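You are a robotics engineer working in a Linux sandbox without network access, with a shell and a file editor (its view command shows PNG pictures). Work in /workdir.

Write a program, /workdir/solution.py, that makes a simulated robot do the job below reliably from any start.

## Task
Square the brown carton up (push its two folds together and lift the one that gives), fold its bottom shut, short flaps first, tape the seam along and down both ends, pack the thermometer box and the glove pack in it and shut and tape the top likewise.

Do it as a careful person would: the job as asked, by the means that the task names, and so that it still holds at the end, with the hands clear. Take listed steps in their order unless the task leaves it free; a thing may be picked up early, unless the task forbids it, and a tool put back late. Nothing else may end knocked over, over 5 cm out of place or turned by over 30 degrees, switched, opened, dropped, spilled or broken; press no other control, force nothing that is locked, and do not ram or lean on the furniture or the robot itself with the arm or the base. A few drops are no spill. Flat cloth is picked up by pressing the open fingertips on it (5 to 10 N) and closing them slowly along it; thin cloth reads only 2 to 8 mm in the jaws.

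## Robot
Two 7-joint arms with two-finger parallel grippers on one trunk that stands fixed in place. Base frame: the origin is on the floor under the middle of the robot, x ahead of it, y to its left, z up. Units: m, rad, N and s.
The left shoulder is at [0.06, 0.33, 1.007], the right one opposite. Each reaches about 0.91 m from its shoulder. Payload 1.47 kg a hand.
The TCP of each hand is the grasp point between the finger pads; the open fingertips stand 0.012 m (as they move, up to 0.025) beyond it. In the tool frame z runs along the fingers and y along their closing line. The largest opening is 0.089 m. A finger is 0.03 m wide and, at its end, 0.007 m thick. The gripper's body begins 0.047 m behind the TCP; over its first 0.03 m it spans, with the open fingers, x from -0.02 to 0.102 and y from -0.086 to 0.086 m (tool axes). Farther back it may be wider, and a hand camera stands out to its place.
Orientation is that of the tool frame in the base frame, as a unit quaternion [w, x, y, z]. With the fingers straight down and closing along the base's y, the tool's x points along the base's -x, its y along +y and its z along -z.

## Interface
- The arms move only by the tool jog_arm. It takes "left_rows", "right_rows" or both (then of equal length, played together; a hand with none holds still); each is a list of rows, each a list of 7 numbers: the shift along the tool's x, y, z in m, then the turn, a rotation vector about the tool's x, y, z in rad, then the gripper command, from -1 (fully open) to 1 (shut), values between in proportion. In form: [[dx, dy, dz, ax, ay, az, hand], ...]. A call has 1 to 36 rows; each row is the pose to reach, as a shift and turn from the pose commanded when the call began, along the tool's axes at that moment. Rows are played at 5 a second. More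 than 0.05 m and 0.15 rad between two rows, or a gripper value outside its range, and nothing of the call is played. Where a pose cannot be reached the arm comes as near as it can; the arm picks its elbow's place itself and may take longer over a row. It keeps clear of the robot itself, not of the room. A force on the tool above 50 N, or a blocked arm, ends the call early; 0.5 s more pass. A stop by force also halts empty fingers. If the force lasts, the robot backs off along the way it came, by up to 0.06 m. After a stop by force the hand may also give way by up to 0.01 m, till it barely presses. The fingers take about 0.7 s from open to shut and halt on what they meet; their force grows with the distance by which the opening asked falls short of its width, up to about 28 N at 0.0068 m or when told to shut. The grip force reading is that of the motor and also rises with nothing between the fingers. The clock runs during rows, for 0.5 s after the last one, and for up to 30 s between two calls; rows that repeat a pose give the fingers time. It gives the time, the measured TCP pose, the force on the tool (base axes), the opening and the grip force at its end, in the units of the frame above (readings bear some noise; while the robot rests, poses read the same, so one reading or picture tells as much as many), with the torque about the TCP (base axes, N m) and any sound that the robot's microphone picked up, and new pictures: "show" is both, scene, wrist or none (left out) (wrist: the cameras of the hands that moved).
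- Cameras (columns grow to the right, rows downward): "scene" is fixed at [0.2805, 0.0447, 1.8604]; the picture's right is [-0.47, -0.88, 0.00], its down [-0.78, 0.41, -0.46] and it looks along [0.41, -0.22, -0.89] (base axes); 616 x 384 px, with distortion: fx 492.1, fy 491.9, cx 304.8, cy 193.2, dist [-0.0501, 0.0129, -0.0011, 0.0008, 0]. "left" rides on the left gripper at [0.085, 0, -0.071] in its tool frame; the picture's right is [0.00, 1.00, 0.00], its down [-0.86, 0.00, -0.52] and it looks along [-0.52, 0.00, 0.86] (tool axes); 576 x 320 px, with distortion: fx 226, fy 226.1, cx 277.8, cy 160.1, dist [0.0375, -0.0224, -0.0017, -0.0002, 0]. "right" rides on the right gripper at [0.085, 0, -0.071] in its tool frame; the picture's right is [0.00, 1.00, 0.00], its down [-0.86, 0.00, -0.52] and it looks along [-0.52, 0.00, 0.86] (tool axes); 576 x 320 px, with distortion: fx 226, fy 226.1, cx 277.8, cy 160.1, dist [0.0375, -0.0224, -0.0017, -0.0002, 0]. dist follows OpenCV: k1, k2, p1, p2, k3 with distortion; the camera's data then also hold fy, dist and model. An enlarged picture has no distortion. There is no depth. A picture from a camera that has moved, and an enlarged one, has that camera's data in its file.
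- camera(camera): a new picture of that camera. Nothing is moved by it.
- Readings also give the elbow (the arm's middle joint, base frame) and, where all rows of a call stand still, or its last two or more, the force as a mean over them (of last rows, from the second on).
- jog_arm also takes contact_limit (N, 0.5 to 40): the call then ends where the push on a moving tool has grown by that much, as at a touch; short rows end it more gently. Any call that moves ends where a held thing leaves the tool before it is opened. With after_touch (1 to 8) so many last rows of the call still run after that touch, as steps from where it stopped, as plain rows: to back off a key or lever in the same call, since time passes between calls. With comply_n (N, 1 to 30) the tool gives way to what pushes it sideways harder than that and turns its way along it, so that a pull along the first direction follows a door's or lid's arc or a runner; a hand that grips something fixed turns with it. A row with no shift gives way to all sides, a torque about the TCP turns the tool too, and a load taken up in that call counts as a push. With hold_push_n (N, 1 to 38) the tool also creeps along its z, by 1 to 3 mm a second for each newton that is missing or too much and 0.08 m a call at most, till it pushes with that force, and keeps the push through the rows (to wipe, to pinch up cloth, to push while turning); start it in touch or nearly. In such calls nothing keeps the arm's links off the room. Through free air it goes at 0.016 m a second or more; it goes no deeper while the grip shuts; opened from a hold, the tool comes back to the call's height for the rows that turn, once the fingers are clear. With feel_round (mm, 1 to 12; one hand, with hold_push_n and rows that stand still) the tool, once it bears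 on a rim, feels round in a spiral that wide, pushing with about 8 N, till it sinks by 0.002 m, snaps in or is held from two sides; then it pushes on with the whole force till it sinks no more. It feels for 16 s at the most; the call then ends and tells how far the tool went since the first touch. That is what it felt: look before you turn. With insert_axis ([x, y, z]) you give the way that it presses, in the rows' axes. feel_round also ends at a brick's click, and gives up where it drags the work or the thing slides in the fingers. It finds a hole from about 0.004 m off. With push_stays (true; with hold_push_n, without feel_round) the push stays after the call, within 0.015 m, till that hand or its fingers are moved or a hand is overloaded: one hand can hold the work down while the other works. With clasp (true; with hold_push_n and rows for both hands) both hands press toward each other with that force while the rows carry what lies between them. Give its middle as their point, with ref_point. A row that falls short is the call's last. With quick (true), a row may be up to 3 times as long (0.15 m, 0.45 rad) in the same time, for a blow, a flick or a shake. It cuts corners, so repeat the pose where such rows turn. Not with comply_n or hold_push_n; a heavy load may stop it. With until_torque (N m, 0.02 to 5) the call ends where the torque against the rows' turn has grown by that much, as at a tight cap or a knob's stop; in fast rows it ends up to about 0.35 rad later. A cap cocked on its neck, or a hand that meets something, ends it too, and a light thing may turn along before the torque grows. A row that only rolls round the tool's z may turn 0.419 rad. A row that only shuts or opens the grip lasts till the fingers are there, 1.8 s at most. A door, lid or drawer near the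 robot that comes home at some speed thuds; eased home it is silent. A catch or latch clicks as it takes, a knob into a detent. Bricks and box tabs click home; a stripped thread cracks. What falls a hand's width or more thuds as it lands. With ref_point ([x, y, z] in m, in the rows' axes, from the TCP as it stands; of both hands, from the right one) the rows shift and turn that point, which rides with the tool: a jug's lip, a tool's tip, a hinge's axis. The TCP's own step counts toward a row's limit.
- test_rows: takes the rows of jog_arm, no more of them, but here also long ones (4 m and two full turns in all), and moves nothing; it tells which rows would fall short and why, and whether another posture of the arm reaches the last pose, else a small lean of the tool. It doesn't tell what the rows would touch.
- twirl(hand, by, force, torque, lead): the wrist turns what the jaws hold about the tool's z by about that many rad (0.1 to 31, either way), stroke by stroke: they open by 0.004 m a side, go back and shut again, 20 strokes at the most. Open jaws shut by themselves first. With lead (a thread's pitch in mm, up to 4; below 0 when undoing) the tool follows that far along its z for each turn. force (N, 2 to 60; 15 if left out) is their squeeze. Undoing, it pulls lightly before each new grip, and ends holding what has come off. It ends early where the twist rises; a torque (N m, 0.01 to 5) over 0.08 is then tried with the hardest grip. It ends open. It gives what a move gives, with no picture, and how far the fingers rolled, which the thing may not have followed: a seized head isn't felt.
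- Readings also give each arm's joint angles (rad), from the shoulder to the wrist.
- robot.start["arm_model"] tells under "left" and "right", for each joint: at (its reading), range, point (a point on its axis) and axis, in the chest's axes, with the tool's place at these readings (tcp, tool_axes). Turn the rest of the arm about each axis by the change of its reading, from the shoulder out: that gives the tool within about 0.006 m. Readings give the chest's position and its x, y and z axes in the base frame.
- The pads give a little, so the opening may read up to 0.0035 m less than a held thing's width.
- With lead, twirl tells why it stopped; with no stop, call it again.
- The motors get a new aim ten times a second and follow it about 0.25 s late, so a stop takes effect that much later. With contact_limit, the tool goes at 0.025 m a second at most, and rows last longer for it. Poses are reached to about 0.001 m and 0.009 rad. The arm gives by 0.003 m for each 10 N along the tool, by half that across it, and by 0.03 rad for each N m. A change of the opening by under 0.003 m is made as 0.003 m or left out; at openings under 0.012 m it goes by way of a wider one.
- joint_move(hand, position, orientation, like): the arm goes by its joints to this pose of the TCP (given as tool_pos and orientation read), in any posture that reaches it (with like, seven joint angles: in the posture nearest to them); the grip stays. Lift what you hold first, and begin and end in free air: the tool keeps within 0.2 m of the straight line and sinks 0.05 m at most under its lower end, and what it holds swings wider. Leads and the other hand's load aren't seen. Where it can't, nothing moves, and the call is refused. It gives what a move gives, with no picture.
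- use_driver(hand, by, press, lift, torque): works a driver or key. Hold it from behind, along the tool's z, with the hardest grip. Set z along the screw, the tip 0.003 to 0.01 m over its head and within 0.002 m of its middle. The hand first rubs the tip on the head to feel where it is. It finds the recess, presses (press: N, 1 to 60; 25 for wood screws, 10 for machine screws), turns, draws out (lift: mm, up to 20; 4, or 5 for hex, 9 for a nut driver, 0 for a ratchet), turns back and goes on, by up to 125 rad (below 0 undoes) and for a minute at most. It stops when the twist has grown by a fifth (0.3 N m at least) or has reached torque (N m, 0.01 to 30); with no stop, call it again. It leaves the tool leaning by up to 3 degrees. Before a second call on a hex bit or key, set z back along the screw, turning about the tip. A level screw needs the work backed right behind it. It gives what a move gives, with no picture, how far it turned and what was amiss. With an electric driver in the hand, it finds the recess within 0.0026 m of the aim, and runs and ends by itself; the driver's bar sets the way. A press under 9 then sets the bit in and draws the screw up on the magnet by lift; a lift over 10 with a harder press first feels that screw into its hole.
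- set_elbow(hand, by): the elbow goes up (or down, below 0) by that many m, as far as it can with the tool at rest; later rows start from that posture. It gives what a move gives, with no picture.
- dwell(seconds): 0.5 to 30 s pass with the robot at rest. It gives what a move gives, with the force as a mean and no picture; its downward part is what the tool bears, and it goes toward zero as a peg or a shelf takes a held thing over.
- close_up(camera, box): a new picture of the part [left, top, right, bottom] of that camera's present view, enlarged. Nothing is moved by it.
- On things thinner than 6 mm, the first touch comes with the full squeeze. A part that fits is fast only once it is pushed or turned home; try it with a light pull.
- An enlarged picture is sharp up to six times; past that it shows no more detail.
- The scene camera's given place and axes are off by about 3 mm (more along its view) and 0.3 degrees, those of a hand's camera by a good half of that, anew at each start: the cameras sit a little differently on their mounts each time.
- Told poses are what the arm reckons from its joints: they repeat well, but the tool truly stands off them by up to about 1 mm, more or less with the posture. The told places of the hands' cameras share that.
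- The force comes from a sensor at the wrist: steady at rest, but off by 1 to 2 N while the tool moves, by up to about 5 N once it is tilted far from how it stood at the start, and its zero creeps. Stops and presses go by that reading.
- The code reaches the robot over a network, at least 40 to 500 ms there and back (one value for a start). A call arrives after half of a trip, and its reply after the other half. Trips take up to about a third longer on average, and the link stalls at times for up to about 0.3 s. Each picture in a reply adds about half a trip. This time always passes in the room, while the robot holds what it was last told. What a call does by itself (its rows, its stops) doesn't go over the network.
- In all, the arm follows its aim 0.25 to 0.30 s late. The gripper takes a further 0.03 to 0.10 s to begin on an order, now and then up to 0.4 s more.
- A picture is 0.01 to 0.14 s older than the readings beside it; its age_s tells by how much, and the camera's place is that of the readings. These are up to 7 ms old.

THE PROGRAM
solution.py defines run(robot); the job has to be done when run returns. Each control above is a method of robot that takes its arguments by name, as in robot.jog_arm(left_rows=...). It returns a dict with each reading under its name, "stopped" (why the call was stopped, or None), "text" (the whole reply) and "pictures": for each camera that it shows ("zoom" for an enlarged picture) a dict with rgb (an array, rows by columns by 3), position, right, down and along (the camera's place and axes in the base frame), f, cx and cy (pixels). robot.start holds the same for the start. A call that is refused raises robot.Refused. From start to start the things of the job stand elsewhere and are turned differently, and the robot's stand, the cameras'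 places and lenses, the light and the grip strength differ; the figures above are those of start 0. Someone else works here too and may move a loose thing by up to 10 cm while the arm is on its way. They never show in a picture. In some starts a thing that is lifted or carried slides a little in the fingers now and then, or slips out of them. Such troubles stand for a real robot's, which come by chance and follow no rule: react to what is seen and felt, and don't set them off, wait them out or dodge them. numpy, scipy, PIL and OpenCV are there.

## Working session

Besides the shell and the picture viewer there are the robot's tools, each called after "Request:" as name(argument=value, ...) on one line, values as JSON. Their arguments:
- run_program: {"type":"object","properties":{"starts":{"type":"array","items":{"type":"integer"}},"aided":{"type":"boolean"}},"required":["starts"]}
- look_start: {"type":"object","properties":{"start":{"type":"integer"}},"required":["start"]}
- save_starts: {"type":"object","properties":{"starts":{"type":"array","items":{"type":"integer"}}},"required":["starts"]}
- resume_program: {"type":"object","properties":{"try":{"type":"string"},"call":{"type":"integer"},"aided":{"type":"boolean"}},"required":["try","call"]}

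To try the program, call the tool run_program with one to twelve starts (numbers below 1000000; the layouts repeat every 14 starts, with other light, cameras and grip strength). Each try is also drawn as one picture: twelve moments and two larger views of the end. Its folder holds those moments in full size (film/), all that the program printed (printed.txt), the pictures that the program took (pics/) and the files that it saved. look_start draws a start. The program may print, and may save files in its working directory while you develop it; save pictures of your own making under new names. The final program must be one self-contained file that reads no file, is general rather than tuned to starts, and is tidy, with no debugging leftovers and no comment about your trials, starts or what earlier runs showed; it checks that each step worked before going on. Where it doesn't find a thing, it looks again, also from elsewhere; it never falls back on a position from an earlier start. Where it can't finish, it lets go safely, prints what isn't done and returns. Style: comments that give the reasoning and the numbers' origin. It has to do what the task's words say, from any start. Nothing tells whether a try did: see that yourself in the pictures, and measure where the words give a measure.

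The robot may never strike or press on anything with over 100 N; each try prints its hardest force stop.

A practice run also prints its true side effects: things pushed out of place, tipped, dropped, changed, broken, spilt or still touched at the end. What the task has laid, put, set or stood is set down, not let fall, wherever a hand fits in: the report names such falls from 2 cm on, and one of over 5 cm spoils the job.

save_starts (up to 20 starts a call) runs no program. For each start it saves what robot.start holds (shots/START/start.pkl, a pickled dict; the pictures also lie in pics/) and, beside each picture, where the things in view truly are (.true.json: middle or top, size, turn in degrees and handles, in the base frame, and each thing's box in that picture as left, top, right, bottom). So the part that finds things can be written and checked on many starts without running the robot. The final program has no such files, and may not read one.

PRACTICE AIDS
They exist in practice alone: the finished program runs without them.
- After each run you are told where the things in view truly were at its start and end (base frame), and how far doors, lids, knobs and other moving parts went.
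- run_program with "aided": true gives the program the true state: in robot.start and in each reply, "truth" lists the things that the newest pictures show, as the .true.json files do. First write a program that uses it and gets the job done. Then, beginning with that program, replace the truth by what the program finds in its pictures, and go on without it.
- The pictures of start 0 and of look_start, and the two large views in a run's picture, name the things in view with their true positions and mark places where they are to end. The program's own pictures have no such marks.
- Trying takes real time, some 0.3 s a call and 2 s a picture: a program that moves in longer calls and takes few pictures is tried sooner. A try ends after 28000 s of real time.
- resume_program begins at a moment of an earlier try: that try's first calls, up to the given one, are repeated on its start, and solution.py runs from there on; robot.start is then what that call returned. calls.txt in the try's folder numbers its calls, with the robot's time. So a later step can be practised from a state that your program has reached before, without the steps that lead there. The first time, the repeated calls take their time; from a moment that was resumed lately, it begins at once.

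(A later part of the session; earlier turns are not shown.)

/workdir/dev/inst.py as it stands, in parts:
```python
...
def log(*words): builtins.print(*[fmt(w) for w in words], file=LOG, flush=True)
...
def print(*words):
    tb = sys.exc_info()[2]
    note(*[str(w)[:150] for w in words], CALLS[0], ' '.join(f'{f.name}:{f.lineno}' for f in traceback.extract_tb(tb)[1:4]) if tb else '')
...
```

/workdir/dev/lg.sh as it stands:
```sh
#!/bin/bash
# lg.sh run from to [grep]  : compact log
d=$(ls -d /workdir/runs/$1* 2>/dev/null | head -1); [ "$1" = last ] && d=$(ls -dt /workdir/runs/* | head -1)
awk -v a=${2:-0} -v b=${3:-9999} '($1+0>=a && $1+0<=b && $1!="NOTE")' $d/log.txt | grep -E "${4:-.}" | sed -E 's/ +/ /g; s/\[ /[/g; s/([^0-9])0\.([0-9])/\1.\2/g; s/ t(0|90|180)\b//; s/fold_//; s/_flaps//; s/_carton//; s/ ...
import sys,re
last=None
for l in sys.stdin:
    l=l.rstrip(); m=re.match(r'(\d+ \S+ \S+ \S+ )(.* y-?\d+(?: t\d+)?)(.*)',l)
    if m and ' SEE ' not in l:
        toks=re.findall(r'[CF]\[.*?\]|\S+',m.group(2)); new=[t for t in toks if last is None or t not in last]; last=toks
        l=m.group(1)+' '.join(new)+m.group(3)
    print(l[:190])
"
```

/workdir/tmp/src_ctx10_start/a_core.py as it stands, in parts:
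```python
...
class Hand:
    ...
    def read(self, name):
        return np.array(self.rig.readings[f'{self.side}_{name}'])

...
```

Request:
run_program(starts=[151,155,158,159,157,166,127,160], aided=true)

```text
start 151: the program ran to its end; ended at 1005 s after 412 calls; force stops 0; side effects: none; picture: runs/085_start151/film.png
truly, at the start (base frame, m): thermometer box middle [0.63, 0.018, 0.74], turned -16.0 degrees; brown carton inside top [0.644, -0.174, 0.793], turned -86.0 degrees; glove pack middle [0.759, 0.149, 0.739], turned -15.0 degrees; pleated filter middle [0.65, 0.25, 0.731], turned 180.0 degrees; pleated filter middle [0.65, 0.335, 0.731], turned 180.0 degrees; brown carton back bottom flap middle [0.612, -0.316, 0.731], turned to 0.0 degrees (shut 90.0, open 0.0); filter cover middle [0.745, 0.243, 0.732], turned 180.0 degrees; brown carton front bottom flap middle [0.602, -0.177, 0.722], turned to 0.0 degrees (shut 90.0, open 0.0); brown carton left bottom flap middle [0.603, -0.142, 0.728], turned to 0.0 degrees (shut 90.0, open 0.0); filter cover middle [0.745, 0.335, 0.732], turned 180.0 degrees
truly, at the end (base frame, m): brown carton middle [0.639, -0.124, 0.772], turned -25.0 degrees; brown carton back top flap middle [0.597, -0.224, 0.823], turned to 90.1 degrees (shut 90.0, open 0.0); brown carton back wall middle [0.581, -0.256, 0.772], turned to 91.9 degrees (shut 90.0, open 0.0); brown carton left top flap middle [0.546, -0.159, 0.819], turned to 89.9 degrees (shut 90.0, open 0.0); brown carton left wall middle [0.513, -0.145, 0.772], turned to 88.1 degrees (shut 90.0, open 0.0)
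truly, parts that move: brown carton back bottom flap turns from 90 (shut) to 0 (open) degrees: 0 at the start, -5.3 to 90.3 on the way, 90 at the end; brown carton front bottom flap turns from 90 (shut) to 0 (open) degrees: 0 at the start, -3.6 to 90.3 on the way, 90 at the end; brown carton left bottom flap turns from 90 (shut) to 0 (open) degrees: 0 at the start, 0 to 94.5 on the way, 89.7 at the end; brown carton back wall turns from 90 (shut) to 0 (open) degrees: 178 at the start, 75.3 to 178 on the way, 91.9 at the end; brown carton left wall turns from 90 (shut) to 0 (open) degrees: 2 at the start, 2 to 104.7 on the way, 88.1 at the end; brown carton back top flap turns from 90 (shut) to 0 (open) degrees: 0 at the start, -51.6 to 90.3 on the way, 90.1 at the end; brown carton left top flap turns from 90 (shut) to 0 (open) degrees: 0 at the start, -1.5 to 93.6 on the way, 89.9 at the end; brown carton front top flap turns from 90 (shut) to 0 (open) degrees: 0 at the start, -49.4 to 90.3 on the way, 90.2 at the end
While trying to shut and tape its bottom: the tape gun has slipped out of the right hand 195 f:1633 shut:1089 set_down:1521
STEPS 109 206st 231 268 296 412s 412

start 155: the program ran to its end; ended at 1066 s after 403 calls; force stops 0; side effects: none; picture: runs/085_start155/film.png
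truly, at the start (base frame, m): thermometer box middle [0.79, -0.027, 0.74], turned 3.0 degrees; brown carton inside top [0.623, -0.227, 0.793], turned -78.0 degrees; glove pack middle [0.735, 0.07, 0.739], turned -7.0 degrees; brown carton left bottom flap middle [0.579, -0.2, 0.728], turned to 0.0 degrees (shut 90.0, open 0.0); brown carton front bottom flap middle [0.582, -0.235, 0.722], turned to 0.0 degrees (shut 90.0, open 0.0); pleated filter middle [0.65, 0.335, 0.731], turned 180.0 degrees; brown carton back bottom flap middle [0.61, -0.372, 0.731], turned to 0.0 degrees (shut 90.0, open 0.0); brown carton left wall middle [0.66, -0.183, 0.728], turned to 2.0 degrees (shut 90.0, open 0.0); filter cover middle [0.745, 0.335, 0.732], turned 180.0 degrees
truly, at the end (base frame, m): brown carton middle [0.626, -0.109, 0.772], turned -22.0 degrees; brown carton back top flap middle [0.59, -0.211, 0.823], turned to 90.1 degrees (shut 90.0, open 0.0); brown carton left top flap middle [0.536, -0.149, 0.819], turned to 89.9 degrees (shut 90.0, open 0.0); brown carton back wall middle [0.576, -0.244, 0.772], turned to 92.0 degrees (shut 90.0, open 0.0); brown carton left wall middle [0.502, -0.136, 0.772], turned to 88.0 degrees (shut 90.0, open 0.0)
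truly, parts that move: brown carton left bottom flap turns from 90 (shut) to 0 (open) degrees: 0 at the start, 0 to 94.8 on the way, 89.7 at the end; brown carton front bottom flap turns from 90 (shut) to 0 (open) degrees: 0 at the start, -3.8 to 90.3 on the way, 90 at the end; brown carton back bottom flap turns from 90 (shut) to 0 (open) degrees: 0 at the start, -4.9 to 90.3 on the way, 90 at the end; brown carton left wall turns from 90 (shut) to 0 (open) degrees: 2 at the start, 2 to 104.7 on the way, 88 at the end; brown carton back wall turns from 90 (shut) to 0 (open) degrees: 178 at the start, 75.3 to 178 on the way, 92 at the end; brown carton left top flap turns from 90 (shut) to 0 (open) degrees: 0 at the start, 0 to 93.4 on the way, 89.9 at the end; brown carton front top flap turns from 90 (shut) to 0 (open) degrees: 0 at the start, -49.6 to 90.3 on the way, 90.2 at the end; brown carton back top flap turns from 90 (shut) to 0 (open) degrees: 0 at the start, -52 to 90.3 on the way, 90.1 at the end
STEPS 108 210s 235 272 300 401ss 401

start 158: the program ran to its end; ended at 971 s after 411 calls; force stops 0; side effects: none; picture: runs/085_start158/film.png
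truly, at the start (base frame, m): thermometer box middle [0.649, 0.009, 0.74], turned 4.0 degrees; brown carton inside top [0.643, -0.149, 0.793], turned -87.0 degrees; glove pack middle [0.721, 0.098, 0.739], turned 7.0 degrees; brown carton back bottom flap middle [0.608, -0.29, 0.731], turned to 0.0 degrees (shut 90.0, open 0.0); brown carton back wall middle [0.694, -0.286, 0.731], turned to 178.0 degrees (shut 90.0, open 0.0); brown carton front bottom flap middle [0.601, -0.151, 0.722], turned to 0.0 degrees (shut 90.0, open 0.0); brown carton back top flap middle [0.78, -0.282, 0.731], turned to 0.0 degrees (shut 90.0, open 0.0); brown carton left bottom flap middle [0.603, -0.115, 0.728], turned to 0.0 degrees (shut 90.0, open 0.0); brown carton left wall middle [0.685, -0.111, 0.728], turned to 2.0 degrees (shut 90.0, open 0.0); red tape gun middle [0.782, -0.516, 0.749], turned 11.0 degrees; brown carton front top flap middle [0.773, -0.142, 0.722], turned to 0.0 degrees (shut 90.0, open 0.0); brown carton left top flap middle [0.768, -0.107, 0.728], turned to 0.0 degrees (shut 90.0, open 0.0); pleated filter middle [0.65, 0.335, 0.731], turned -180.0 degrees
truly, at the end (base frame, m): brown carton middle [0.627, -0.114, 0.772], turned -24.0 degrees; brown carton back top flap middle [0.587, -0.214, 0.823], turned to 90.0 degrees (shut 90.0, open 0.0); brown carton back wall middle [0.572, -0.247, 0.772], turned to 91.4 degrees (shut 90.0, open 0.0); brown carton left top flap middle [0.535, -0.151, 0.819], turned to 89.9 degrees (shut 90.0, open 0.0); brown carton left wall middle [0.502, -0.138, 0.772], turned to 88.6 degrees (shut 90.0, open 0.0)
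truly, parts that move: brown carton back bottom flap turns from 90 (shut) to 0 (open) degrees: 0 at the start, -5.2 to 90.3 on the way, 90 at the end; brown carton back wall turns from 90 (shut) to 0 (open) degrees: 178 at the start, 75.6 to 178 on the way, 91.4 at the end; brown carton front bottom flap turns from 90 (shut) to 0 (open) degrees: 0 at the start, -3.6 to 90.3 on the way, 90 at the end; brown carton back top flap turns from 90 (shut) to 0 (open) degrees: 0 at the start, -52.4 to 90.2 on the way, 90 at the end; brown carton left bottom flap turns from 90 (shut) to 0 (open) degrees: 0 at the start, 0 to 94.6 on the way, 89.7 at the end; brown carton left wall turns from 90 (shut) to 0 (open) degrees: 2 at the start, 2 to 104.4 on the way, 88.6 at the end; brown carton front top flap turns from 90 (shut) to 0 (open) degrees: 0 at the start, -49.7 to 90.3 on the way, 90.2 at the end; brown carton left top flap turns from 90 (shut) to 0 (open) degrees: 0 at the start, -0.2 to 93.3 on the way, 89.9 at the end
STEPS 109 210s 235 286 314 411ssss 411

start 159: the program ran to its end; ended at 1434 s after 521 calls; force stops 0; side effects: none; picture: runs/085_start159/film.png
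truly, at the start (base frame, m): brown carton middle [0.641, -0.154, 0.722], turned -77.0 degrees; thermometer box middle [0.73, 0.013, 0.74], turned -6.0 degrees; brown carton inside top [0.598, -0.164, 0.793], turned -77.0 degrees; glove pack middle [0.664, 0.148, 0.739], turned -27.0 degrees; brown carton back bottom flap middle [0.589, -0.309, 0.731], turned to 0.0 degrees (shut 90.0, open 0.0); brown carton front bottom flap middle [0.557, -0.173, 0.722], turned to 0.0 degrees (shut 90.0, open 0.0); brown carton left bottom flap middle [0.553, -0.138, 0.728], turned to 0.0 degrees (shut 90.0, open 0.0); brown carton back wall middle [0.673, -0.29, 0.731], turned to 178.0 degrees (shut 90.0, open 0.0); brown carton left wall middle [0.633, -0.119, 0.728], turned to 2.0 degrees (shut 90.0, open 0.0); pleated filter middle [0.7, 0.25, 0.731], turned 180.0 degrees; brown carton back top flap middle [0.757, -0.271, 0.731], turned to 0.0 degrees (shut 90.0, open 0.0); pleated filter middle [0.7, 0.335, 0.731], turned 180.0 degrees; brown carton front top flap middle [0.725, -0.134, 0.722], turned to 0.0 degrees (shut 90.0, open 0.0); brown carton left top flap middle [0.714, -0.101, 0.728], turned to 0.0 degrees (shut 90.0, open 0.0)
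truly, at the end (base frame, m): brown carton middle [0.66, -0.12, 0.772], turned -27.0 degrees; brown carton back top flap middle [0.616, -0.219, 0.823], turned to 90.1 degrees (shut 90.0, open 0.0); brown carton back wall middle [0.6, -0.251, 0.772], turned to 92.7 degrees (shut 90.0, open 0.0); brown carton left top flap middle [0.567, -0.152, 0.819], turned to 89.9 degrees (shut 90.0, open 0.0)
truly, parts that move: brown carton back bottom flap turns from 90 (shut) to 0 (open) degrees: 0 at the start, -5.1 to 90.3 on the way, 90 at the end; brown carton front bottom flap turns from 90 (shut) to 0 (open) degrees: 0 at the start, -3.8 to 90.3 on the way, 90 at the end; brown carton left bottom flap turns from 90 (shut) to 0 (open) degrees: 0 at the start, 0 to 94.5 on the way, 89.7 at the end; brown carton back wall turns from 90 (shut) to 0 (open) degrees: 178 at the start, 75.5 to 178 on the way, 92.7 at the end; brown carton left wall turns from 90 (shut) to 0 (open) degrees: 2 at the start, 2 to 104.5 on the way, 87.3 at the end; brown carton back top flap turns from 90 (shut) to 0 (open) degrees: 0 at the start, -52.1 to 90.3 on the way, 90.1 at the end; brown carton front top flap turns from 90 (shut) to 0 (open) degrees: 0 at the start, -49.3 to 90.3 on the way, 90.2 at the end; brown carton left top flap turns from 90 (shut) to 0 (open) degrees: 0 at the start, -1.5 to 92.9 on the way, 89.9 at the end
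While trying to shut and tape its bottom: the tape gun has slid far in the fingers 157 f:1633 shut:1086 tape:1274
STEPS 109 312s 354 392 420 521ss 521

start 157: the program ran to its end; ended at 747 s after 292 calls; force stops 0; side effects: none; picture: runs/085_start157/film.png
truly, at the start (base frame, m): thermometer box middle [0.724, -0.011, 0.74], turned 2.0 degrees; brown carton inside top [0.661, -0.183, 0.793], turned -117.0 degrees; glove pack middle [0.624, 0.112, 0.739], turned 0.0 degrees; brown carton back bottom flap middle [0.561, -0.289, 0.731], turned to 0.0 degrees (shut 90.0, open 0.0); brown carton right bottom flap middle [0.548, -0.322, 0.724], turned to -0.0 degrees (shut 90.0, open 0.0); brown carton right wall middle [0.622, -0.359, 0.724], turned to 2.0 degrees (shut 90.0, open 0.0); brown carton back wall middle [0.638, -0.328, 0.731], turned to 178.0 degrees (shut 90.0, open 0.0); pleated filter middle [0.65, 0.335, 0.731], turned 180.0 degrees; brown carton front bottom flap middle [0.624, -0.164, 0.722], turned to 0.0 degrees (shut 90.0, open 0.0); brown carton left bottom flap middle [0.643, -0.134, 0.728], turned to 0.0 degrees (shut 90.0, open 0.0); brown carton right top flap middle [0.695, -0.396, 0.724], turned to -0.0 degrees (shut 90.0, open 0.0); brown carton back top flap middle [0.715, -0.367, 0.731], turned to 0.0 degrees (shut 90.0, open 0.0)
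truly, at the end (base frame, m): brown carton middle [0.602, -0.085, 0.841], turned 156.0 degrees; thermometer box middle [0.723, -0.009, 0.74], turned 1.0 degrees; brown carton inside top [0.573, -0.151, 0.886], turned 156.0 degrees; glove pack middle [0.624, 0.112, 0.739], turned 0.0 degrees; brown carton back bottom flap middle [0.554, -0.19, 0.914], turned to 51.8 degrees (shut 90.0, open 0.0); brown carton back wall middle [0.542, -0.216, 0.841], turned to 90.9 degrees (shut 90.0, open 0.0); brown carton right bottom flap middle [0.507, -0.122, 0.89], turned to 87.5 degrees (shut 90.0, open 0.0); brown carton right wall middle [0.474, -0.108, 0.841], turned to 89.1 degrees (shut 90.0, open 0.0); brown carton left bottom flap middle [0.638, -0.178, 0.89], turned to 87.5 degrees (shut 90.0, open 0.0); brown carton front bottom flap middle [0.591, -0.111, 0.914], turned to 51.9 degrees (shut 90.0, open 0.0); brown carton back top flap middle [0.543, -0.215, 0.755], turned to 0.6 degrees (shut 90.0, open 0.0)
truly, parts that move: brown carton back bottom flap turns from 90 (shut) to 0 (open) degrees: 0 at the start, -5.2 to 90.1 on the way, 51.8 at the end; brown carton right bottom flap turns from 90 (shut) to 0 (open) degrees: -0 at the start, -0 to 93.4 on the way, 87.5 at the end; brown carton right wall turns from 90 (shut) to 0 (open) degrees: 2 at the start, 2 to 104.1 on the way, 89.1 at the end; brown carton back wall turns from 90 (shut) to 0 (open) degrees: 178 at the start, 75.9 to 178 on the way, 90.9 at the end; brown carton front bottom flap turns from 90 (shut) to 0 (open) degrees: 0 at the start, -3.8 to 90.3 on the way, 51.9 at the end; brown carton left bottom flap turns from 90 (shut) to 0 (open) degrees: 0 at the start, 0 to 93.5 on the way, 87.5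 at the end; brown carton right top flap turns from 90 (shut) to 0 (open) degrees: -0 at the start, -0 to -0 on the way, -0 at the end; brown carton back top flap turns from 90 (shut) to 0 (open) degrees: 0 at the start, -2.9 to 1.5 on the way, 0.6 at the end
While trying to shut and tape its bottom: the tape gun has slipped out of the right hand 154 f:1633 shut:1086 tape:1265
While trying to shut and tape its bottom: a place is out of reach 176 f:1633 shut:1085 fetch_gun:1186
While trying to shut and tape its bottom: a place is out of reach 199 f:1633 shut:1085 fetch_gun:1186
While trying to shut and tape its bottom: a place is out of reach 221 f:1633 shut:1085 fetch_gun:1186
While trying to shut and tape its bottom: a place is out of reach 243 f:1633 shut:1085 fetch_gun:1186
While trying to shut and tape its bottom: a place is out of reach 265 f:1633 shut:1085 fetch_gun:1186
While trying to shut and tape its bottom: a place is out of reach 287 f:1633 shut:1085 fetch_gun:1186
Not done: shut and tape its bottom; turn it over; pack the thermometer box; pack the glove pack; shut and tape its top; put the tape gun back 292 
STEPS 89

start 166: the program ran to its end; ended at 1044 s after 427 calls; force stops 0; side effects: none; picture: runs/085_start166/film.png
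truly, at the start (base frame, m): brown carton middle [0.673, -0.177, 0.722], turned -89.0 degrees; thermometer box middle [0.717, -0.015, 0.74], turned -2.0 degrees; brown carton inside top [0.628, -0.178, 0.793], turned -89.0 degrees; glove pack middle [0.607, 0.127, 0.739], turned 5.0 degrees; brown carton front bottom flap middle [0.586, -0.178, 0.722], turned to 0.0 degrees (shut 90.0, open 0.0); brown carton left bottom flap middle [0.589, -0.143, 0.728], turned to 0.0 degrees (shut 90.0, open 0.0); brown carton back bottom flap middle [0.589, -0.318, 0.731], turned to 0.0 degrees (shut 90.0, open 0.0); brown carton left wall middle [0.672, -0.142, 0.728], turned to 2.0 degrees (shut 90.0, open 0.0); brown carton back wall middle [0.675, -0.317, 0.731], turned to 178.0 degrees (shut 90.0, open 0.0)
truly, at the end (base frame, m): brown carton middle [0.635, -0.107, 0.772], turned -22.0 degrees; brown carton back top flap middle [0.601, -0.209, 0.823], turned to 90.2 degrees (shut 90.0, open 0.0); brown carton left top flap middle [0.546, -0.147, 0.819], turned to 89.9 degrees (shut 90.0, open 0.0); brown carton back wall middle [0.588, -0.243, 0.772], turned to 92.6 degrees (shut 90.0, open 0.0); brown carton left wall middle [0.512, -0.135, 0.772], turned to 87.4 degrees (shut 90.0, open 0.0)
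truly, parts that move: brown carton front bottom flap turns from 90 (shut) to 0 (open) degrees: 0 at the start, -4.1 to 90.3 on the way, 90 at the end; brown carton left bottom flap turns from 90 (shut) to 0 (open) degrees: 0 at the start, 0 to 95.1 on the way, 89.7 at the end; brown carton back bottom flap turns from 90 (shut) to 0 (open) degrees: 0 at the start, -4.8 to 90.3 on the way, 90 at the end; brown carton left wall turns from 90 (shut) to 0 (open) degrees: 2 at the start, 2 to 104.1 on the way, 87.4 at the end; brown carton back wall turns from 90 (shut) to 0 (open) degrees: 178 at the start, 75.9 to 178 on the way, 92.6 at the end; brown carton back top flap turns from 90 (shut) to 0 (open) degrees: 0 at the start, -52.1 to 90.3 on the way, 90.2 at the end; brown carton left top flap turns from 90 (shut) to 0 (open) degrees: 0 at the start, 0 to 93.9 on the way, 89.9 at the end; brown carton front top flap turns from 90 (shut) to 0 (open) degrees: 0 at the start, -50.2 to 90.3 on the way, 90.2 at the end
While trying to shut and tape its bottom: the tape gun has slipped out of the right hand 154 f:1633 shut:1086 tape:1265
STEPS 108 239s 264 301 329 427ss 427

start 127: the program ran to its end; ended at 1027 s after 421 calls; force stops 0; side effects: none; picture: runs/085_start127/film.png
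truly, at the start (base frame, m): brown carton middle [0.667, -0.218, 0.722], turned -78.0 degrees; thermometer box middle [0.79, -0.027, 0.74], turned 3.0 degrees; brown carton inside top [0.623, -0.227, 0.793], turned -78.0 degrees; glove pack middle [0.735, 0.07, 0.739], turned -7.0 degrees; brown carton back bottom flap middle [0.61, -0.372, 0.731], turned to 0.0 degrees (shut 90.0, open 0.0); brown carton front bottom flap middle [0.582, -0.235, 0.722], turned to 0.0 degrees (shut 90.0, open 0.0); brown carton left bottom flap middle [0.579, -0.2, 0.728], turned to 0.0 degrees (shut 90.0, open 0.0); brown carton back wall middle [0.695, -0.355, 0.731], turned to 178.0 degrees (shut 90.0, open 0.0); brown carton left wall middle [0.66, -0.183, 0.728], turned to 2.0 degrees (shut 90.0, open 0.0); brown carton back top flap middle [0.78, -0.337, 0.731], turned to 0.0 degrees (shut 90.0, open 0.0); brown carton front top flap middle [0.751, -0.2, 0.722], turned to 0.0 degrees (shut 90.0, open 0.0); brown carton left top flap middle [0.74, -0.167, 0.728], turned to 0.0 degrees (shut 90.0, open 0.0); red tape gun middle [0.788, -0.552, 0.749], turned 31.0 degrees
truly, at the end (base frame, m): brown carton middle [0.637, -0.12, 0.772], turned -24.0 degrees; brown carton back top flap middle [0.598, -0.221, 0.823], turned to 90.1 degrees (shut 90.0, open 0.0); brown carton left top flap middle [0.546, -0.156, 0.819], turned to 89.9 degrees (shut 90.0, open 0.0); brown carton back wall middle [0.583, -0.254, 0.772], turned to 92.6 degrees (shut 90.0, open 0.0); brown carton left wall middle [0.513, -0.143, 0.772], turned to 87.4 degrees (shut 90.0, open 0.0)
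truly, parts that move: brown carton back bottom flap turns from 90 (shut) to 0 (open) degrees: 0 at the start, -5 to 90.3 on the way, 90 at the end; brown carton front bottom flap turns from 90 (shut) to 0 (open) degrees: 0 at the start, -3.8 to 90.3 on the way, 90 at the end; brown carton left bottom flap turns from 90 (shut) to 0 (open) degrees: 0 at the start, 0 to 94.8 on the way, 89.7 at the end; brown carton back wall turns from 90 (shut) to 0 (open) degrees: 178 at the start, 75.6 to 178 on the way, 92.6 at the end; brown carton left wall turns from 90 (shut) to 0 (open) degrees: 2 at the start, 2 to 104.4 on the way, 87.4 at the end; brown carton back top flap turns from 90 (shut) to 0 (open) degrees: 0 at the start, -49.9 to 90.3 on the way, 90.1 at the end; brown carton front top flap turns from 90 (shut) to 0 (open) degrees: 0 at the start, -50.4 to 90.3 on the way, 90.2 at the end; brown carton left top flap turns from 90 (shut) to 0 (open) degrees: 0 at the start, -0.3 to 92.9 on the way, 89.9 at the end
STEPS 108 211s 236 273 301 421ss 421

start 160: the program ran to its end; ended at 996 s after 416 calls; force stops 0; side effects: none; picture: runs/085_start160/film.png
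truly, at the start (base frame, m): brown carton middle [0.618, -0.161, 0.722], turned -89.0 degrees; thermometer box middle [0.674, 0.044, 0.74], turned -2.0 degrees; brown carton inside top [0.574, -0.162, 0.793], turned -89.0 degrees; glove pack middle [0.681, 0.152, 0.739], turned 1.0 degrees; brown carton back bottom flap middle [0.535, -0.302, 0.731], turned to 0.0 degrees (shut 90.0, open 0.0); brown carton back wall middle [0.621, -0.301, 0.731], turned to 178.0 degrees (shut 90.0, open 0.0); brown carton front bottom flap middle [0.532, -0.163, 0.722], turned to 0.0 degrees (shut 90.0, open 0.0); brown carton left bottom flap middle [0.535, -0.127, 0.728], turned to 0.0 degrees (shut 90.0, open 0.0); brown carton back top flap middle [0.707, -0.299, 0.731], turned to 0.0 degrees (shut 90.0, open 0.0); brown carton left wall middle [0.617, -0.126, 0.728], turned to 2.0 degrees (shut 90.0, open 0.0); brown carton front top flap middle [0.704, -0.159, 0.722], turned to 0.0 degrees (shut 90.0, open 0.0); pleated filter middle [0.65, 0.335, 0.731], turned 180.0 degrees; brown carton left top flap middle [0.7, -0.124, 0.728], turned to 0.0 degrees (shut 90.0, open 0.0)
truly, at the end (base frame, m): brown carton middle [0.634, -0.118, 0.772], turned -25.0 degrees; brown carton back top flap middle [0.594, -0.218, 0.823], turned to 90.1 degrees (shut 90.0, open 0.0); brown carton back wall middle [0.579, -0.251, 0.772], turned to 92.7 degrees (shut 90.0, open 0.0); brown carton left top flap middle [0.543, -0.153, 0.819], turned to 89.9 degrees (shut 90.0, open 0.0); brown carton left wall middle [0.51, -0.139, 0.772], turned to 87.3 degrees (shut 90.0, open 0.0)
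truly, parts that move: brown carton back bottom flap turns from 90 (shut) to 0 (open) degrees: 0 at the start, -5 to 90.3 on the way, 90 at the end; brown carton back wall turns from 90 (shut) to 0 (open) degrees: 178 at the start, 76 to 178 on the way, 92.7 at the end; brown carton front bottom flap turns from 90 (shut) to 0 (open) degrees: 0 at the start, -3.7 to 90.3 on the way, 90 at the end; brown carton left bottom flap turns from 90 (shut) to 0 (open) degrees: 0 at the start, 0 to 93.9 on the way, 89.7 at the end; brown carton back top flap turns from 90 (shut) to 0 (open) degrees: 0 at the start, -50.9 to 90.3 on the way, 90.1 at the end; brown carton left wall turns from 90 (shut) to 0 (open) degrees: 2 at the start, 2 to 104 on the way, 87.3 at the end; brown carton front top flap turns from 90 (shut) to 0 (open) degrees: 0 at the start, -49.9 to 90.3 on the way, 90.2 at the end; brown carton left top flap turns from 90 (shut) to 0 (open) degrees: 0 at the start, -1.2 to 92.5 on the way, 89.9 at the end
STEPS 109 207s 250 288 316 416ss 416
```

```bash
cd /workdir; dev/lg.sh 085_start157 148 200 | cut -c1-170 | grep -v TAPE | grep -E "Gun|SEE|STOP|C\["
```

```text
148 SEE 12 right gun [.672 -.601 .749] y10.7 | [[.672 -.604 .749]] 11.
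149 take:1484 [2,-1,13]41 [0,0,0]60 bB89 fB90 lB90 rB90 sk87 Th(.723,-.009,.740,1,0) Gl(.624,.112,.739,0,0) Gun(.760,-.569,.749,11,0)
150 take:1485 [2,-1,13]41 [0,0,0]60 bB90 fB90 lB90 rB90 sk87 Th(.723,-.009,.740,1,0) Gl(.624,.112,.739,0,0) Gun(.760,-.569,.749,11,0)
151 take:1485 [2,-1,13]41 [-1,-1,2]22 bB90 fB90 lB90 rB90 sk87 Th(.723,-.009,.740,1,0) Gl(.624,.112,.739,0,0) Gun(.760,-.567,.749,10,0)
152 fetch_gun:1190 [2,-1,12]41 [-1,0,-4]22 bB90 fB90 lB90 rB90 sk87 Th(.723,-.009,.740,1,0) Gl(.624,.112,.739,0,0) Gun(.760,-.567,.898,10,0)
153 tape:1265 [2,-1,6]40 [-1,0,0]0 bB86 fB87 lB90 rB90 sk87 Th(.723,-.009,.740,1,0) Gl(.624,.112,.739,0,0) Gun(.793,-.421,.769,168,90) STOP  24 (right hand): the held thi
154 tape:1265 [2,-1,16]42 [0,0,0]0 bB90 fB90 lB90 rB90 sk87 Th(.723,-.009,.740,1,0) Gl(.624,.112,.739,0,0) Gun(.793,-.421,.769,168,90)
155 release:1534 [-1,1,4]40 [0,0,0]0 bB76 fB77 lB89 rB89 sk88 Th(.723,-.009,.740,1,0) Gl(.624,.112,.739,0,0) Gun(.793,-.421,.769,168,90)
156 let_go:1544 [0,0,0]40 [0,0,0]0 bB52 fB52 lB88 rB88 sk88 Th(.723,-.009,.740,1,0) Gl(.624,.112,.739,0,0) Gun(.793,-.421,.769,168,90) STOP  3 (left hand): the held thing
157 let_go:1544 [0,0,0]40 [0,0,0]0 bB52 fB52 lB88 rB88 sk88 Th(.723,-.009,.740,1,0) Gl(.624,.112,.739,0,0) Gun(.793,-.421,.769,168,90)
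158 let_go:1544 [0,0,0]40 [0,0,0]0 bB52 fB52 lB88 rB88 sk88 Th(.723,-.009,.740,1,0) Gl(.624,.112,.739,0,0) Gun(.793,-.421,.769,168,90)
162 SEE 13 right carton [.593 -.185] y155.2 sk88 d.17 [55, 88, 53, 88] | bB52 fB52 lB88 rB88 sk88 C[.592 -.182 .841] y155
163 right_flap:1166 [0,0,0]40 [0,0,0]0 bB52 fB52 lB88 rB88 sk88 Th(.723,-.009,.740,1,0) Gl(.624,.112,.739,0,0) C[.592 -.182 .841] y155
164 right_flap:1166 [0,0,0]40 [0,0,0]0 Gun(.793,-.421,.769,168,90)
166 right_flap:1170 [0,0,0]40 [1,2,7]0 bB76 bT-2 fT3 rB89 C[.594 -.177 .841] y156
167 right_flap:1176 [0,0,0]40 [0,1,7]0 C[.595 -.176 .841]
169 right_flap:1179 [0,-1,6]40 [0,1,4]0 bB82 fB83 fT2 lB89 C[.594 -.178 .841]
171 right_flap:1180 [1,-1,10]40 [0,0,0]0 bB89 fB90 C[.594 -.18 .841]
176 SEE 14 right gun [.881 -.442 .752] y168.4 | [[.884 -.44 .752]] 168.
177 release:1534 [-1,0,2]40 [0,0,0]89 bB71 fB74 lB89 rB89 sk88 Th(.723,-.009,.740,1,0) Gl(.624,.112,.739,0,0) Gun(.793,-.421,.769,168,90)
178 let_go:1544 [0,0,0]40 [0,0,0]89 bB52 fB52 lB88 rB88 sk88 Th(.723,-.009,.740,1,0) Gl(.624,.112,.739,0,0) Gun(.793,-.421,.769,168,90)
179 let_go:1544 [0,0,0]40 [0,0,0]89 bB52 lB88 sk88 Th(.723,-.009,.740,1,0) Gl(.624,.112,.739,0,0) Gun(.793,-.421,.769,168,90)
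180 let_go:1544 [0,0,0]40 [0,0,0]80 bB52 lB88 sk88 Th(.723,-.009,.740,1,0) Gl(.624,.112,.739,0,0) Gun(.793,-.421,.769,168,90)
184 SEE 15 right carton [.591 -.18 ] y155.0 sk88 d.17 [54, 88, 53, 88] | bB52 fB52 lB88 rB88 sk88 C[.591 -.178 .841] y155
185 right_flap:1166 [0,0,0]40 [0,0,0]0 bB52 fB52 lB88 rB88 C[.591 -.178 .841] y155
186 right_flap:1166 [0,0,0]40 [0,0,0]0 Gun(.793,-.421,.769,168,90)
188 right_flap:1170 [0,0,0]40 [0,1,7]0 bB74 bT-2 fT3 rB89 C[.594 -.172 .841]
191 right_flap:1179 [2,-2,6]40 [-1,1,3]0 bB82 fB84 fT2 lB89 C[.593 -.174 .841]
193 right_flap:1180 [2,-1,10]40 [0,0,0]0 bB89 fB90 C[.592 -.176 .841]
199 SEE 16 right gun [.881 -.442 .752] y168.5 | [[.884 -.44 .752]] 168.
200 release:1534 [-1,1,3]40 [0,0,0]89 bB73 fB76 fT2 lB89 rB89 sk88 Th(.723,-.009,.740,1,0) Gl(.624,.112,.739,0,0) Gun(.793,-.421,.769,168,90)
```

```bash
cd /workdir; dev/lg.sh 085_start159 150 275 | cut -c1-170 | grep -v TAPE | grep -E "Gun|SEE|STOP"; echo; dev/lg.sh 085_start166 150 190 | cut -c1-170 | grep -v TAPE | grep -E "Gun|SEE|STOP"
```

```text
150 take:1484 [1,-1,12]41 [-1,0,-1]60 bB90 fB90 lB90 sk87 Th(.730,.013,.740,-6,0) Gl(.664,.148,.739,-27,0) Gun(.740,-.625,.749,22,0) C[.625 -.182 .841] y156
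152 take:1485 [1,-1,13]41 [-2,-1,1]22 Gun(.740,-.625,.749,23,0)
153 fetch_gun:1190 [2,-1,13]41 [-1,0,-5]22 Gun(.739,-.625,.899,23,1)
154 tape:1265 [1,-1,12]41 [-1,-1,-4]22 Gun(.734,-.395,1.021,2,91)
155 SEE 13 right held_gun [.001 0. -.002] rot-.8
156 tape:1275 [1,0,12]41 [-2,0,2]23 lT5 Gun(.783,-.261,.870,-166,87)
157 SEE 14 right held_gun None
158 release:1534 [0,0,3]40 [-2,0,2]23 bB72 fB74 lB89 lT4 sk88 Gun(.783,-.261,.870,-167,87) C[.623 -.182 .842]
160 let_go:1544 [0,0,0]40 [-1,0,2]23 Gun(.782,-.261,.870,-167,87) C[.621 -.182 .841]
162 set_down:1521 [0,0,0]40 [-1,-1,1]22 Gun(.604,-.681,.791,-158,147) F[.605 -.09 .841] y157
163 set_down:1522 [0,0,0]40 [-1,0,0]22 Gun(.574,-.694,.748,-158,177)
164 set_down:1523 [0,0,0]40 [-1,-1,0]22 Gun(.574,-.694,.747,-157,176) STOP  4 (right hand): the force on the to
165 set_down:1524 [0,0,0]40 [-1,0,0]46 Gun(.574,-.695,.747,-157,176)
170 SEE 15 right carton [.571 -.155] y157.7 sk88 d.17 [52, 82, 53, 88] | bB52 fB52 lB88 rB88 sk88 C[.574 -.156 .841] y157
183 take:1478 [3,-1,13]41 [0,0,-1]89 Gun(.574,-.695,.747,-157,176)
184 SEE 16 right gun [.66 -.678 .741] y-158.1 | [[.667 -.675 .741]] -157.
189 pull:1513 [2,-1,12]41 [0,0,0]0 Gun(.574,-.695,.748,-157,177)
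190 pull:1513 [2,0,12]40 [1,0,5]0 Gun(.575,-.696,.747,-157,175)
193 pull:1514 [2,0,12]41 [1,1,5]0 Gun(.753,-.581,.749,-155,180)
194 pull:1514 [2,0,12]41 [0,0,4]0 Gun(.764,-.575,.749,-155,180)
195 pull:1515 [2,0,12]41 [0,0,0]0 Gun(.766,-.575,.747,-155,176)
198 SEE 17 right gun [.853 -.552 .741] y-154.7 | [[.858 -.551 .741]] -155.
205 pull:1513 [2,0,12]41 [2,0,5]0 Gun(.767,-.575,.747,-155,176)
209 pull:1514 [2,0,12]41 [-2,2,6]0 Gun(.740,-.548,.747,-110,176)
210 pull:1515 [2,0,12]41 [0,0,0]0 Gun(.740,-.548,.747,-109,176)
213 SEE 18 right gun [.784 -.463 .741] y-108.5 | [[.786 -.465 .741]] -109.
220 pull:1513 [2,0,12]40 [1,1,6]0 Gun(.741,-.549,.747,-109,175)
222 pull:1514 [2,0,12]41 [-2,0,5]0 Gun(.706,-.546,.747,-63,176)
223 pull:1515 [2,0,12]41 [0,0,0]0 Gun(.707,-.545,.747,-63,176)
226 SEE 19 right gun [.677 -.454 .741] y-63.1 | [[.68 -.454 .741]] -63.
230 shift_gun:1238 [2,0,12]41 [0,0,1]22 Gun(.705,-.546,.748,-63,176)
231 shift_gun:1241 [2,0,12]41 [0,1,-4]22 Gun(.678,-.495,.950,-63,115)
232 set_down:1521 [2,0,12]41 [0,0,-4]22 Gun(.858,-.563,.941,-1,54)
233 set_down:1521 [2,0,12]41 [0,0,-4]22 Gun(.855,-.563,.890,-1,55)
234 set_down:1521 [2,0,12]41 [0,0,-4]22 Gun(.786,-.563,.861,-1,58)
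235 set_down:1521 [2,0,12]41 [1,1,3]22 Gun(.754,-.565,.842,-1,44) C[.576 -.154 .842]
236 set_down:1521 [2,0,12]41 [0,0,0]22 Gun(.734,-.563,.812,-1,27) C[.576 -.154 .841]
237 set_down:1521 [2,0,12]41 [1,0,0]22 Gun(.718,-.563,.777,0,11) C[.576 -.154 .842]
238 set_down:1522 [2,0,12]41 [-1,0,-1]22 Gun(.710,-.563,.752,0,1) C[.576 -.154 .841]
239 set_down:1523 [1,0,7]40 [1,0,0]22 bB85 fB87 Gun(.710,-.563,.749,0,0) C[.576 -.154 .842] STOP  4 (right hand): the force on the to
241 set_down:1524 [3,-1,17]41 [0,0,0]46 Gun(.709,-.563,.749,-1,0)
245 SEE 20 right gun [.613 -.581 .749] y.0 | [[.616 -.58 .749]] -1.
248 SEE 21 right gun [.62 -.581 .749] y-.2 | [[.616 -.58 .749]] -1.
251 take:1485 [3,0,17]41 [-1,0,2]22 Gun(.709,-.564,.749,0,0)
252 fetch_gun:1190 [3,0,17]41 [0,0,-5]22 Gun(.710,-.564,.898,0,1)
253 tape:1265 [3,0,17]41 [0,0,-4]22 Gun(.688,-.359,1.022,-5,91)
255 SEE 22 right held_gun [.001 0. -.003] rot-.5
256 tape:1275 [2,1,14]41 [0,0,-4]22 Gun(.745,-.218,.991,-21,90)
257 SEE 23 right held_gun [.001 .001 -.003] rot-1.1
258 tape:1275 [2,1,14]41 [0,0,-4]22 Gun(.735,-.214,.990,-38,90)
259 tape:1280 [4,0,14]41 [-3,0,0]22 Gun(.730,-.212,.991,-38,89) t91
260 tape:1280 [5,0,14]41 [-4,0,0]22 Gun(.727,-.211,.991,-29,90)
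261 tape:1280 [5,0,14]41 [-5,0,0]22 Gun(.725,-.211,.992,-26,90) C[.574 -.154 .842] r
262 tape:1280 [6,0,14]41 [-5,0,0]22 Gun(.725,-.211,.993,-26,90) C[.574 -.154 .843]
264 tape:1282 [7,0,14]42 [-4,0,-1]22 Gun(.724,-.211,1.037,-27,90) C[.574 -.154 .843] rr
265 tape:1283 [2,1,14]41 [0,0,0]22 Gun(.710,-.203,1.055,-28,90) C[.576 -.154 .842]
266 tape:1285 [0,1,13]41 [-1,0,3]22 Gun(.710,-.204,1.051,-24,90)
267 tape:1285 [-2,1,13]40 [-1,-1,6]22 Gun(.709,-.203,1.049,-22,90) C[.578 -.154 .841] r
268 tape:1285 [-3,1,13]40 [-1,0,8]22 Gun(.710,-.204,1.049,-22,90)
269 tape:1287 [1,0,14]41 [-1,0,8]22 Gun(.617,-.166,1.049,-22,90) C[.576 -.154 .841] rr
270 tape:1292 [0,0,0]40 [0,0,3]22 Gun(.616,-.165,1.048,-28,90) C[.58 -.152 .841] STOP  4 (left hand): the held thing left
271 tape:1292 [0,0,0]40 [-1,0,7]22 Gun(.616,-.166,1.049,-18,90)
272 tape:1294 [0,0,0]0 [-1,0,8]22 Gun(.616,-.165,1.049,-21,90)

150 take:1485 [1,-1,12]41 [0,0,0]60 bB90 fB90 lB90 sk87 Th(.717,-.011,.740,-4,0) Gl(.607,.127,.739,5,0) Gun(.760,-.622,.749,28,0) C[.604 -.184 .841] y157
151 take:1485 [1,0,12]41 [0,0,2]22 Gun(.760,-.623,.749,29,0)
152 fetch_gun:1190 [1,0,12]41 [0,0,-4]22 Gun(.759,-.623,.898,29,0)
153 tape:1265 [1,0,6]40 [0,0,0]0 bB86 fB87 Gun(.742,-.471,.749,4,0) STOP  10 (right hand): the held thing lef
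156 let_go:1544 [0,0,0]40 [0,0,0]0 bB53 fB53 sk88 C[.601 -.18 .841] STOP  3 (left hand): the held thing left
162 SEE 13 right carton [.604 -.182] y155.6 sk87 d.17 [53, 85, 54, 88] | bB53 fB53 lB89 rB89 sk88 C[.601 -.18 .841] y156
164 right_flap:1166 [0,0,0]40 [0,1,-1]0 Gun(.742,-.471,.749,4,0)
176 SEE 14 right gun [.651 -.495 .749] y3.4 | [[.65 -.494 .749]] 4.
179 SEE 15 right gun [.652 -.496 .749] y3.8 | [[.65 -.494 .749]] 4.
182 take:1485 [1,-1,12]41 [-1,0,0]22 Gun(.742,-.472,.749,4,0)
183 fetch_gun:1190 [1,-1,12]41 [0,0,-4]22 Gun(.742,-.472,.899,4,0)
184 tape:1265 [1,-1,12]41 [0,1,-5]22 Gun(.712,-.391,1.020,-27,90)
185 tape:1267 [2,-1,13]41 [0,0,-5]22 Gun(.711,-.391,1.019,-30,90)
186 SEE 16 right held_gun [.002 0. -.001] rot-.3
187 tape:1275 [2,-1,13]41 [0,0,-4]22 Gun(.774,-.254,.987,-48,89)
188 SEE 17 right held_gun [.001 0. -.001] rot-.4
189 tape:1275 [2,-1,13]41 [0,0,-5]22 Gun(.763,-.249,.988,-48,89)
190 tape:1280 [2,-1,13]41 [0,0,0]22 Gun(.757,-.246,.988,-46,89)
```

```bash
cd /workdir; for d in runs/0[5-8]*; do [ -f $d/log.txt ] || continue; python3 - $d <<'EOF'
import sys,re
d=sys.argv[1]; L=open(d+'/log.txt').read().split('\n')
for i,l in enumerate(L):
    if l.startswith('NOTE While') and ('gun has slipped' in l or 'slid far' in l):
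        ctx=[x for x in L[max(0,i-4):i] if 'STOP' in x]
        g=None
        for x in L[max(0,i-2):i+40]:
            m=re.search(r'Gun\((.*?)\)',x)
            if m: g=m.group(1); break
        print(d[5:], l.split(':')[0][-12:], l.split()[-1], (re.search(r'row \d+',ctx[0]) or [''])[0] if ctx else '', g)
EOF
done; ls -d runs/0[5-8]* | wc -l
```

```text
054_start110 e its bottom tape:1123 row 11 0.705,-0.532,0.749,0,0
057_start111 tape its top tape:1138 row 3 0.806,-0.556,0.749,35,0
057_start114 e its bottom fetch_gun:1115 row 6 0.798,-0.557,0.749,8,0
058_start124 e its bottom tape:1138 row 6 0.783,-0.566,0.749,44,0
058_start124 e its bottom tape:1145  0.689,-0.400,1.020,41,93
058_start131 e its bottom set_down:1347 row 4 0.740,-0.626,0.895,20,2
059_start130 e its bottom tape:1161 row 8 0.803,-0.470,0.749,7,0
059_start136 tape its top set_down:1379 row 8 0.838,-0.612,0.901,13,1
059_start137 e its bottom fetch_gun:1138 row 9 0.704,-0.701,0.766,-18,90
070_start128 e its bottom fetch_gun:1161 row 10 0.791,-0.553,0.749,-21,0
070_start137 e its bottom tape:1217 row 12 0.712,-0.311,0.747,15,176
070_start144 tape its top set_down:1444 row 17 0.550,-0.271,1.028,-34,90
075_start144 ape gun back set_down:1482 row 2 0.714,-0.564,0.897,-1,2
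076_start144 tape its top tape:1255 row 6 0.796,-0.480,0.749,8,0
076_start147 tape its top set_down:1482 row 23 0.552,-0.272,1.028,-29,90
076_start147 ape gun back set_down:1483 row 7 0.745,-0.534,0.897,11,2
076_start147 ape gun back set_down:1482 row 2 0.774,-0.579,0.897,21,2
076_start148 e its bottom set_down:1482 row 28 0.553,-0.275,1.097,-40,90
076_start153 e its bottom tape:1255 row 21 0.998,-0.313,0.747,-57,176
080_start137 ape gun back fetch_gun:1186 row 4 0.668,-0.599,0.942,62,115
085_start151 e its bottom set_down:1521 row 23 0.555,-0.272,1.098,-27,90
085_start157 e its bottom tape:1265 row 24 0.793,-0.421,0.769,168,90
085_start159 e its bottom tape:1274  0.783,-0.261,0.870,-166,87
085_start166 e its bottom tape:1265 row 10 0.742,-0.471,0.749,4,0
117
```

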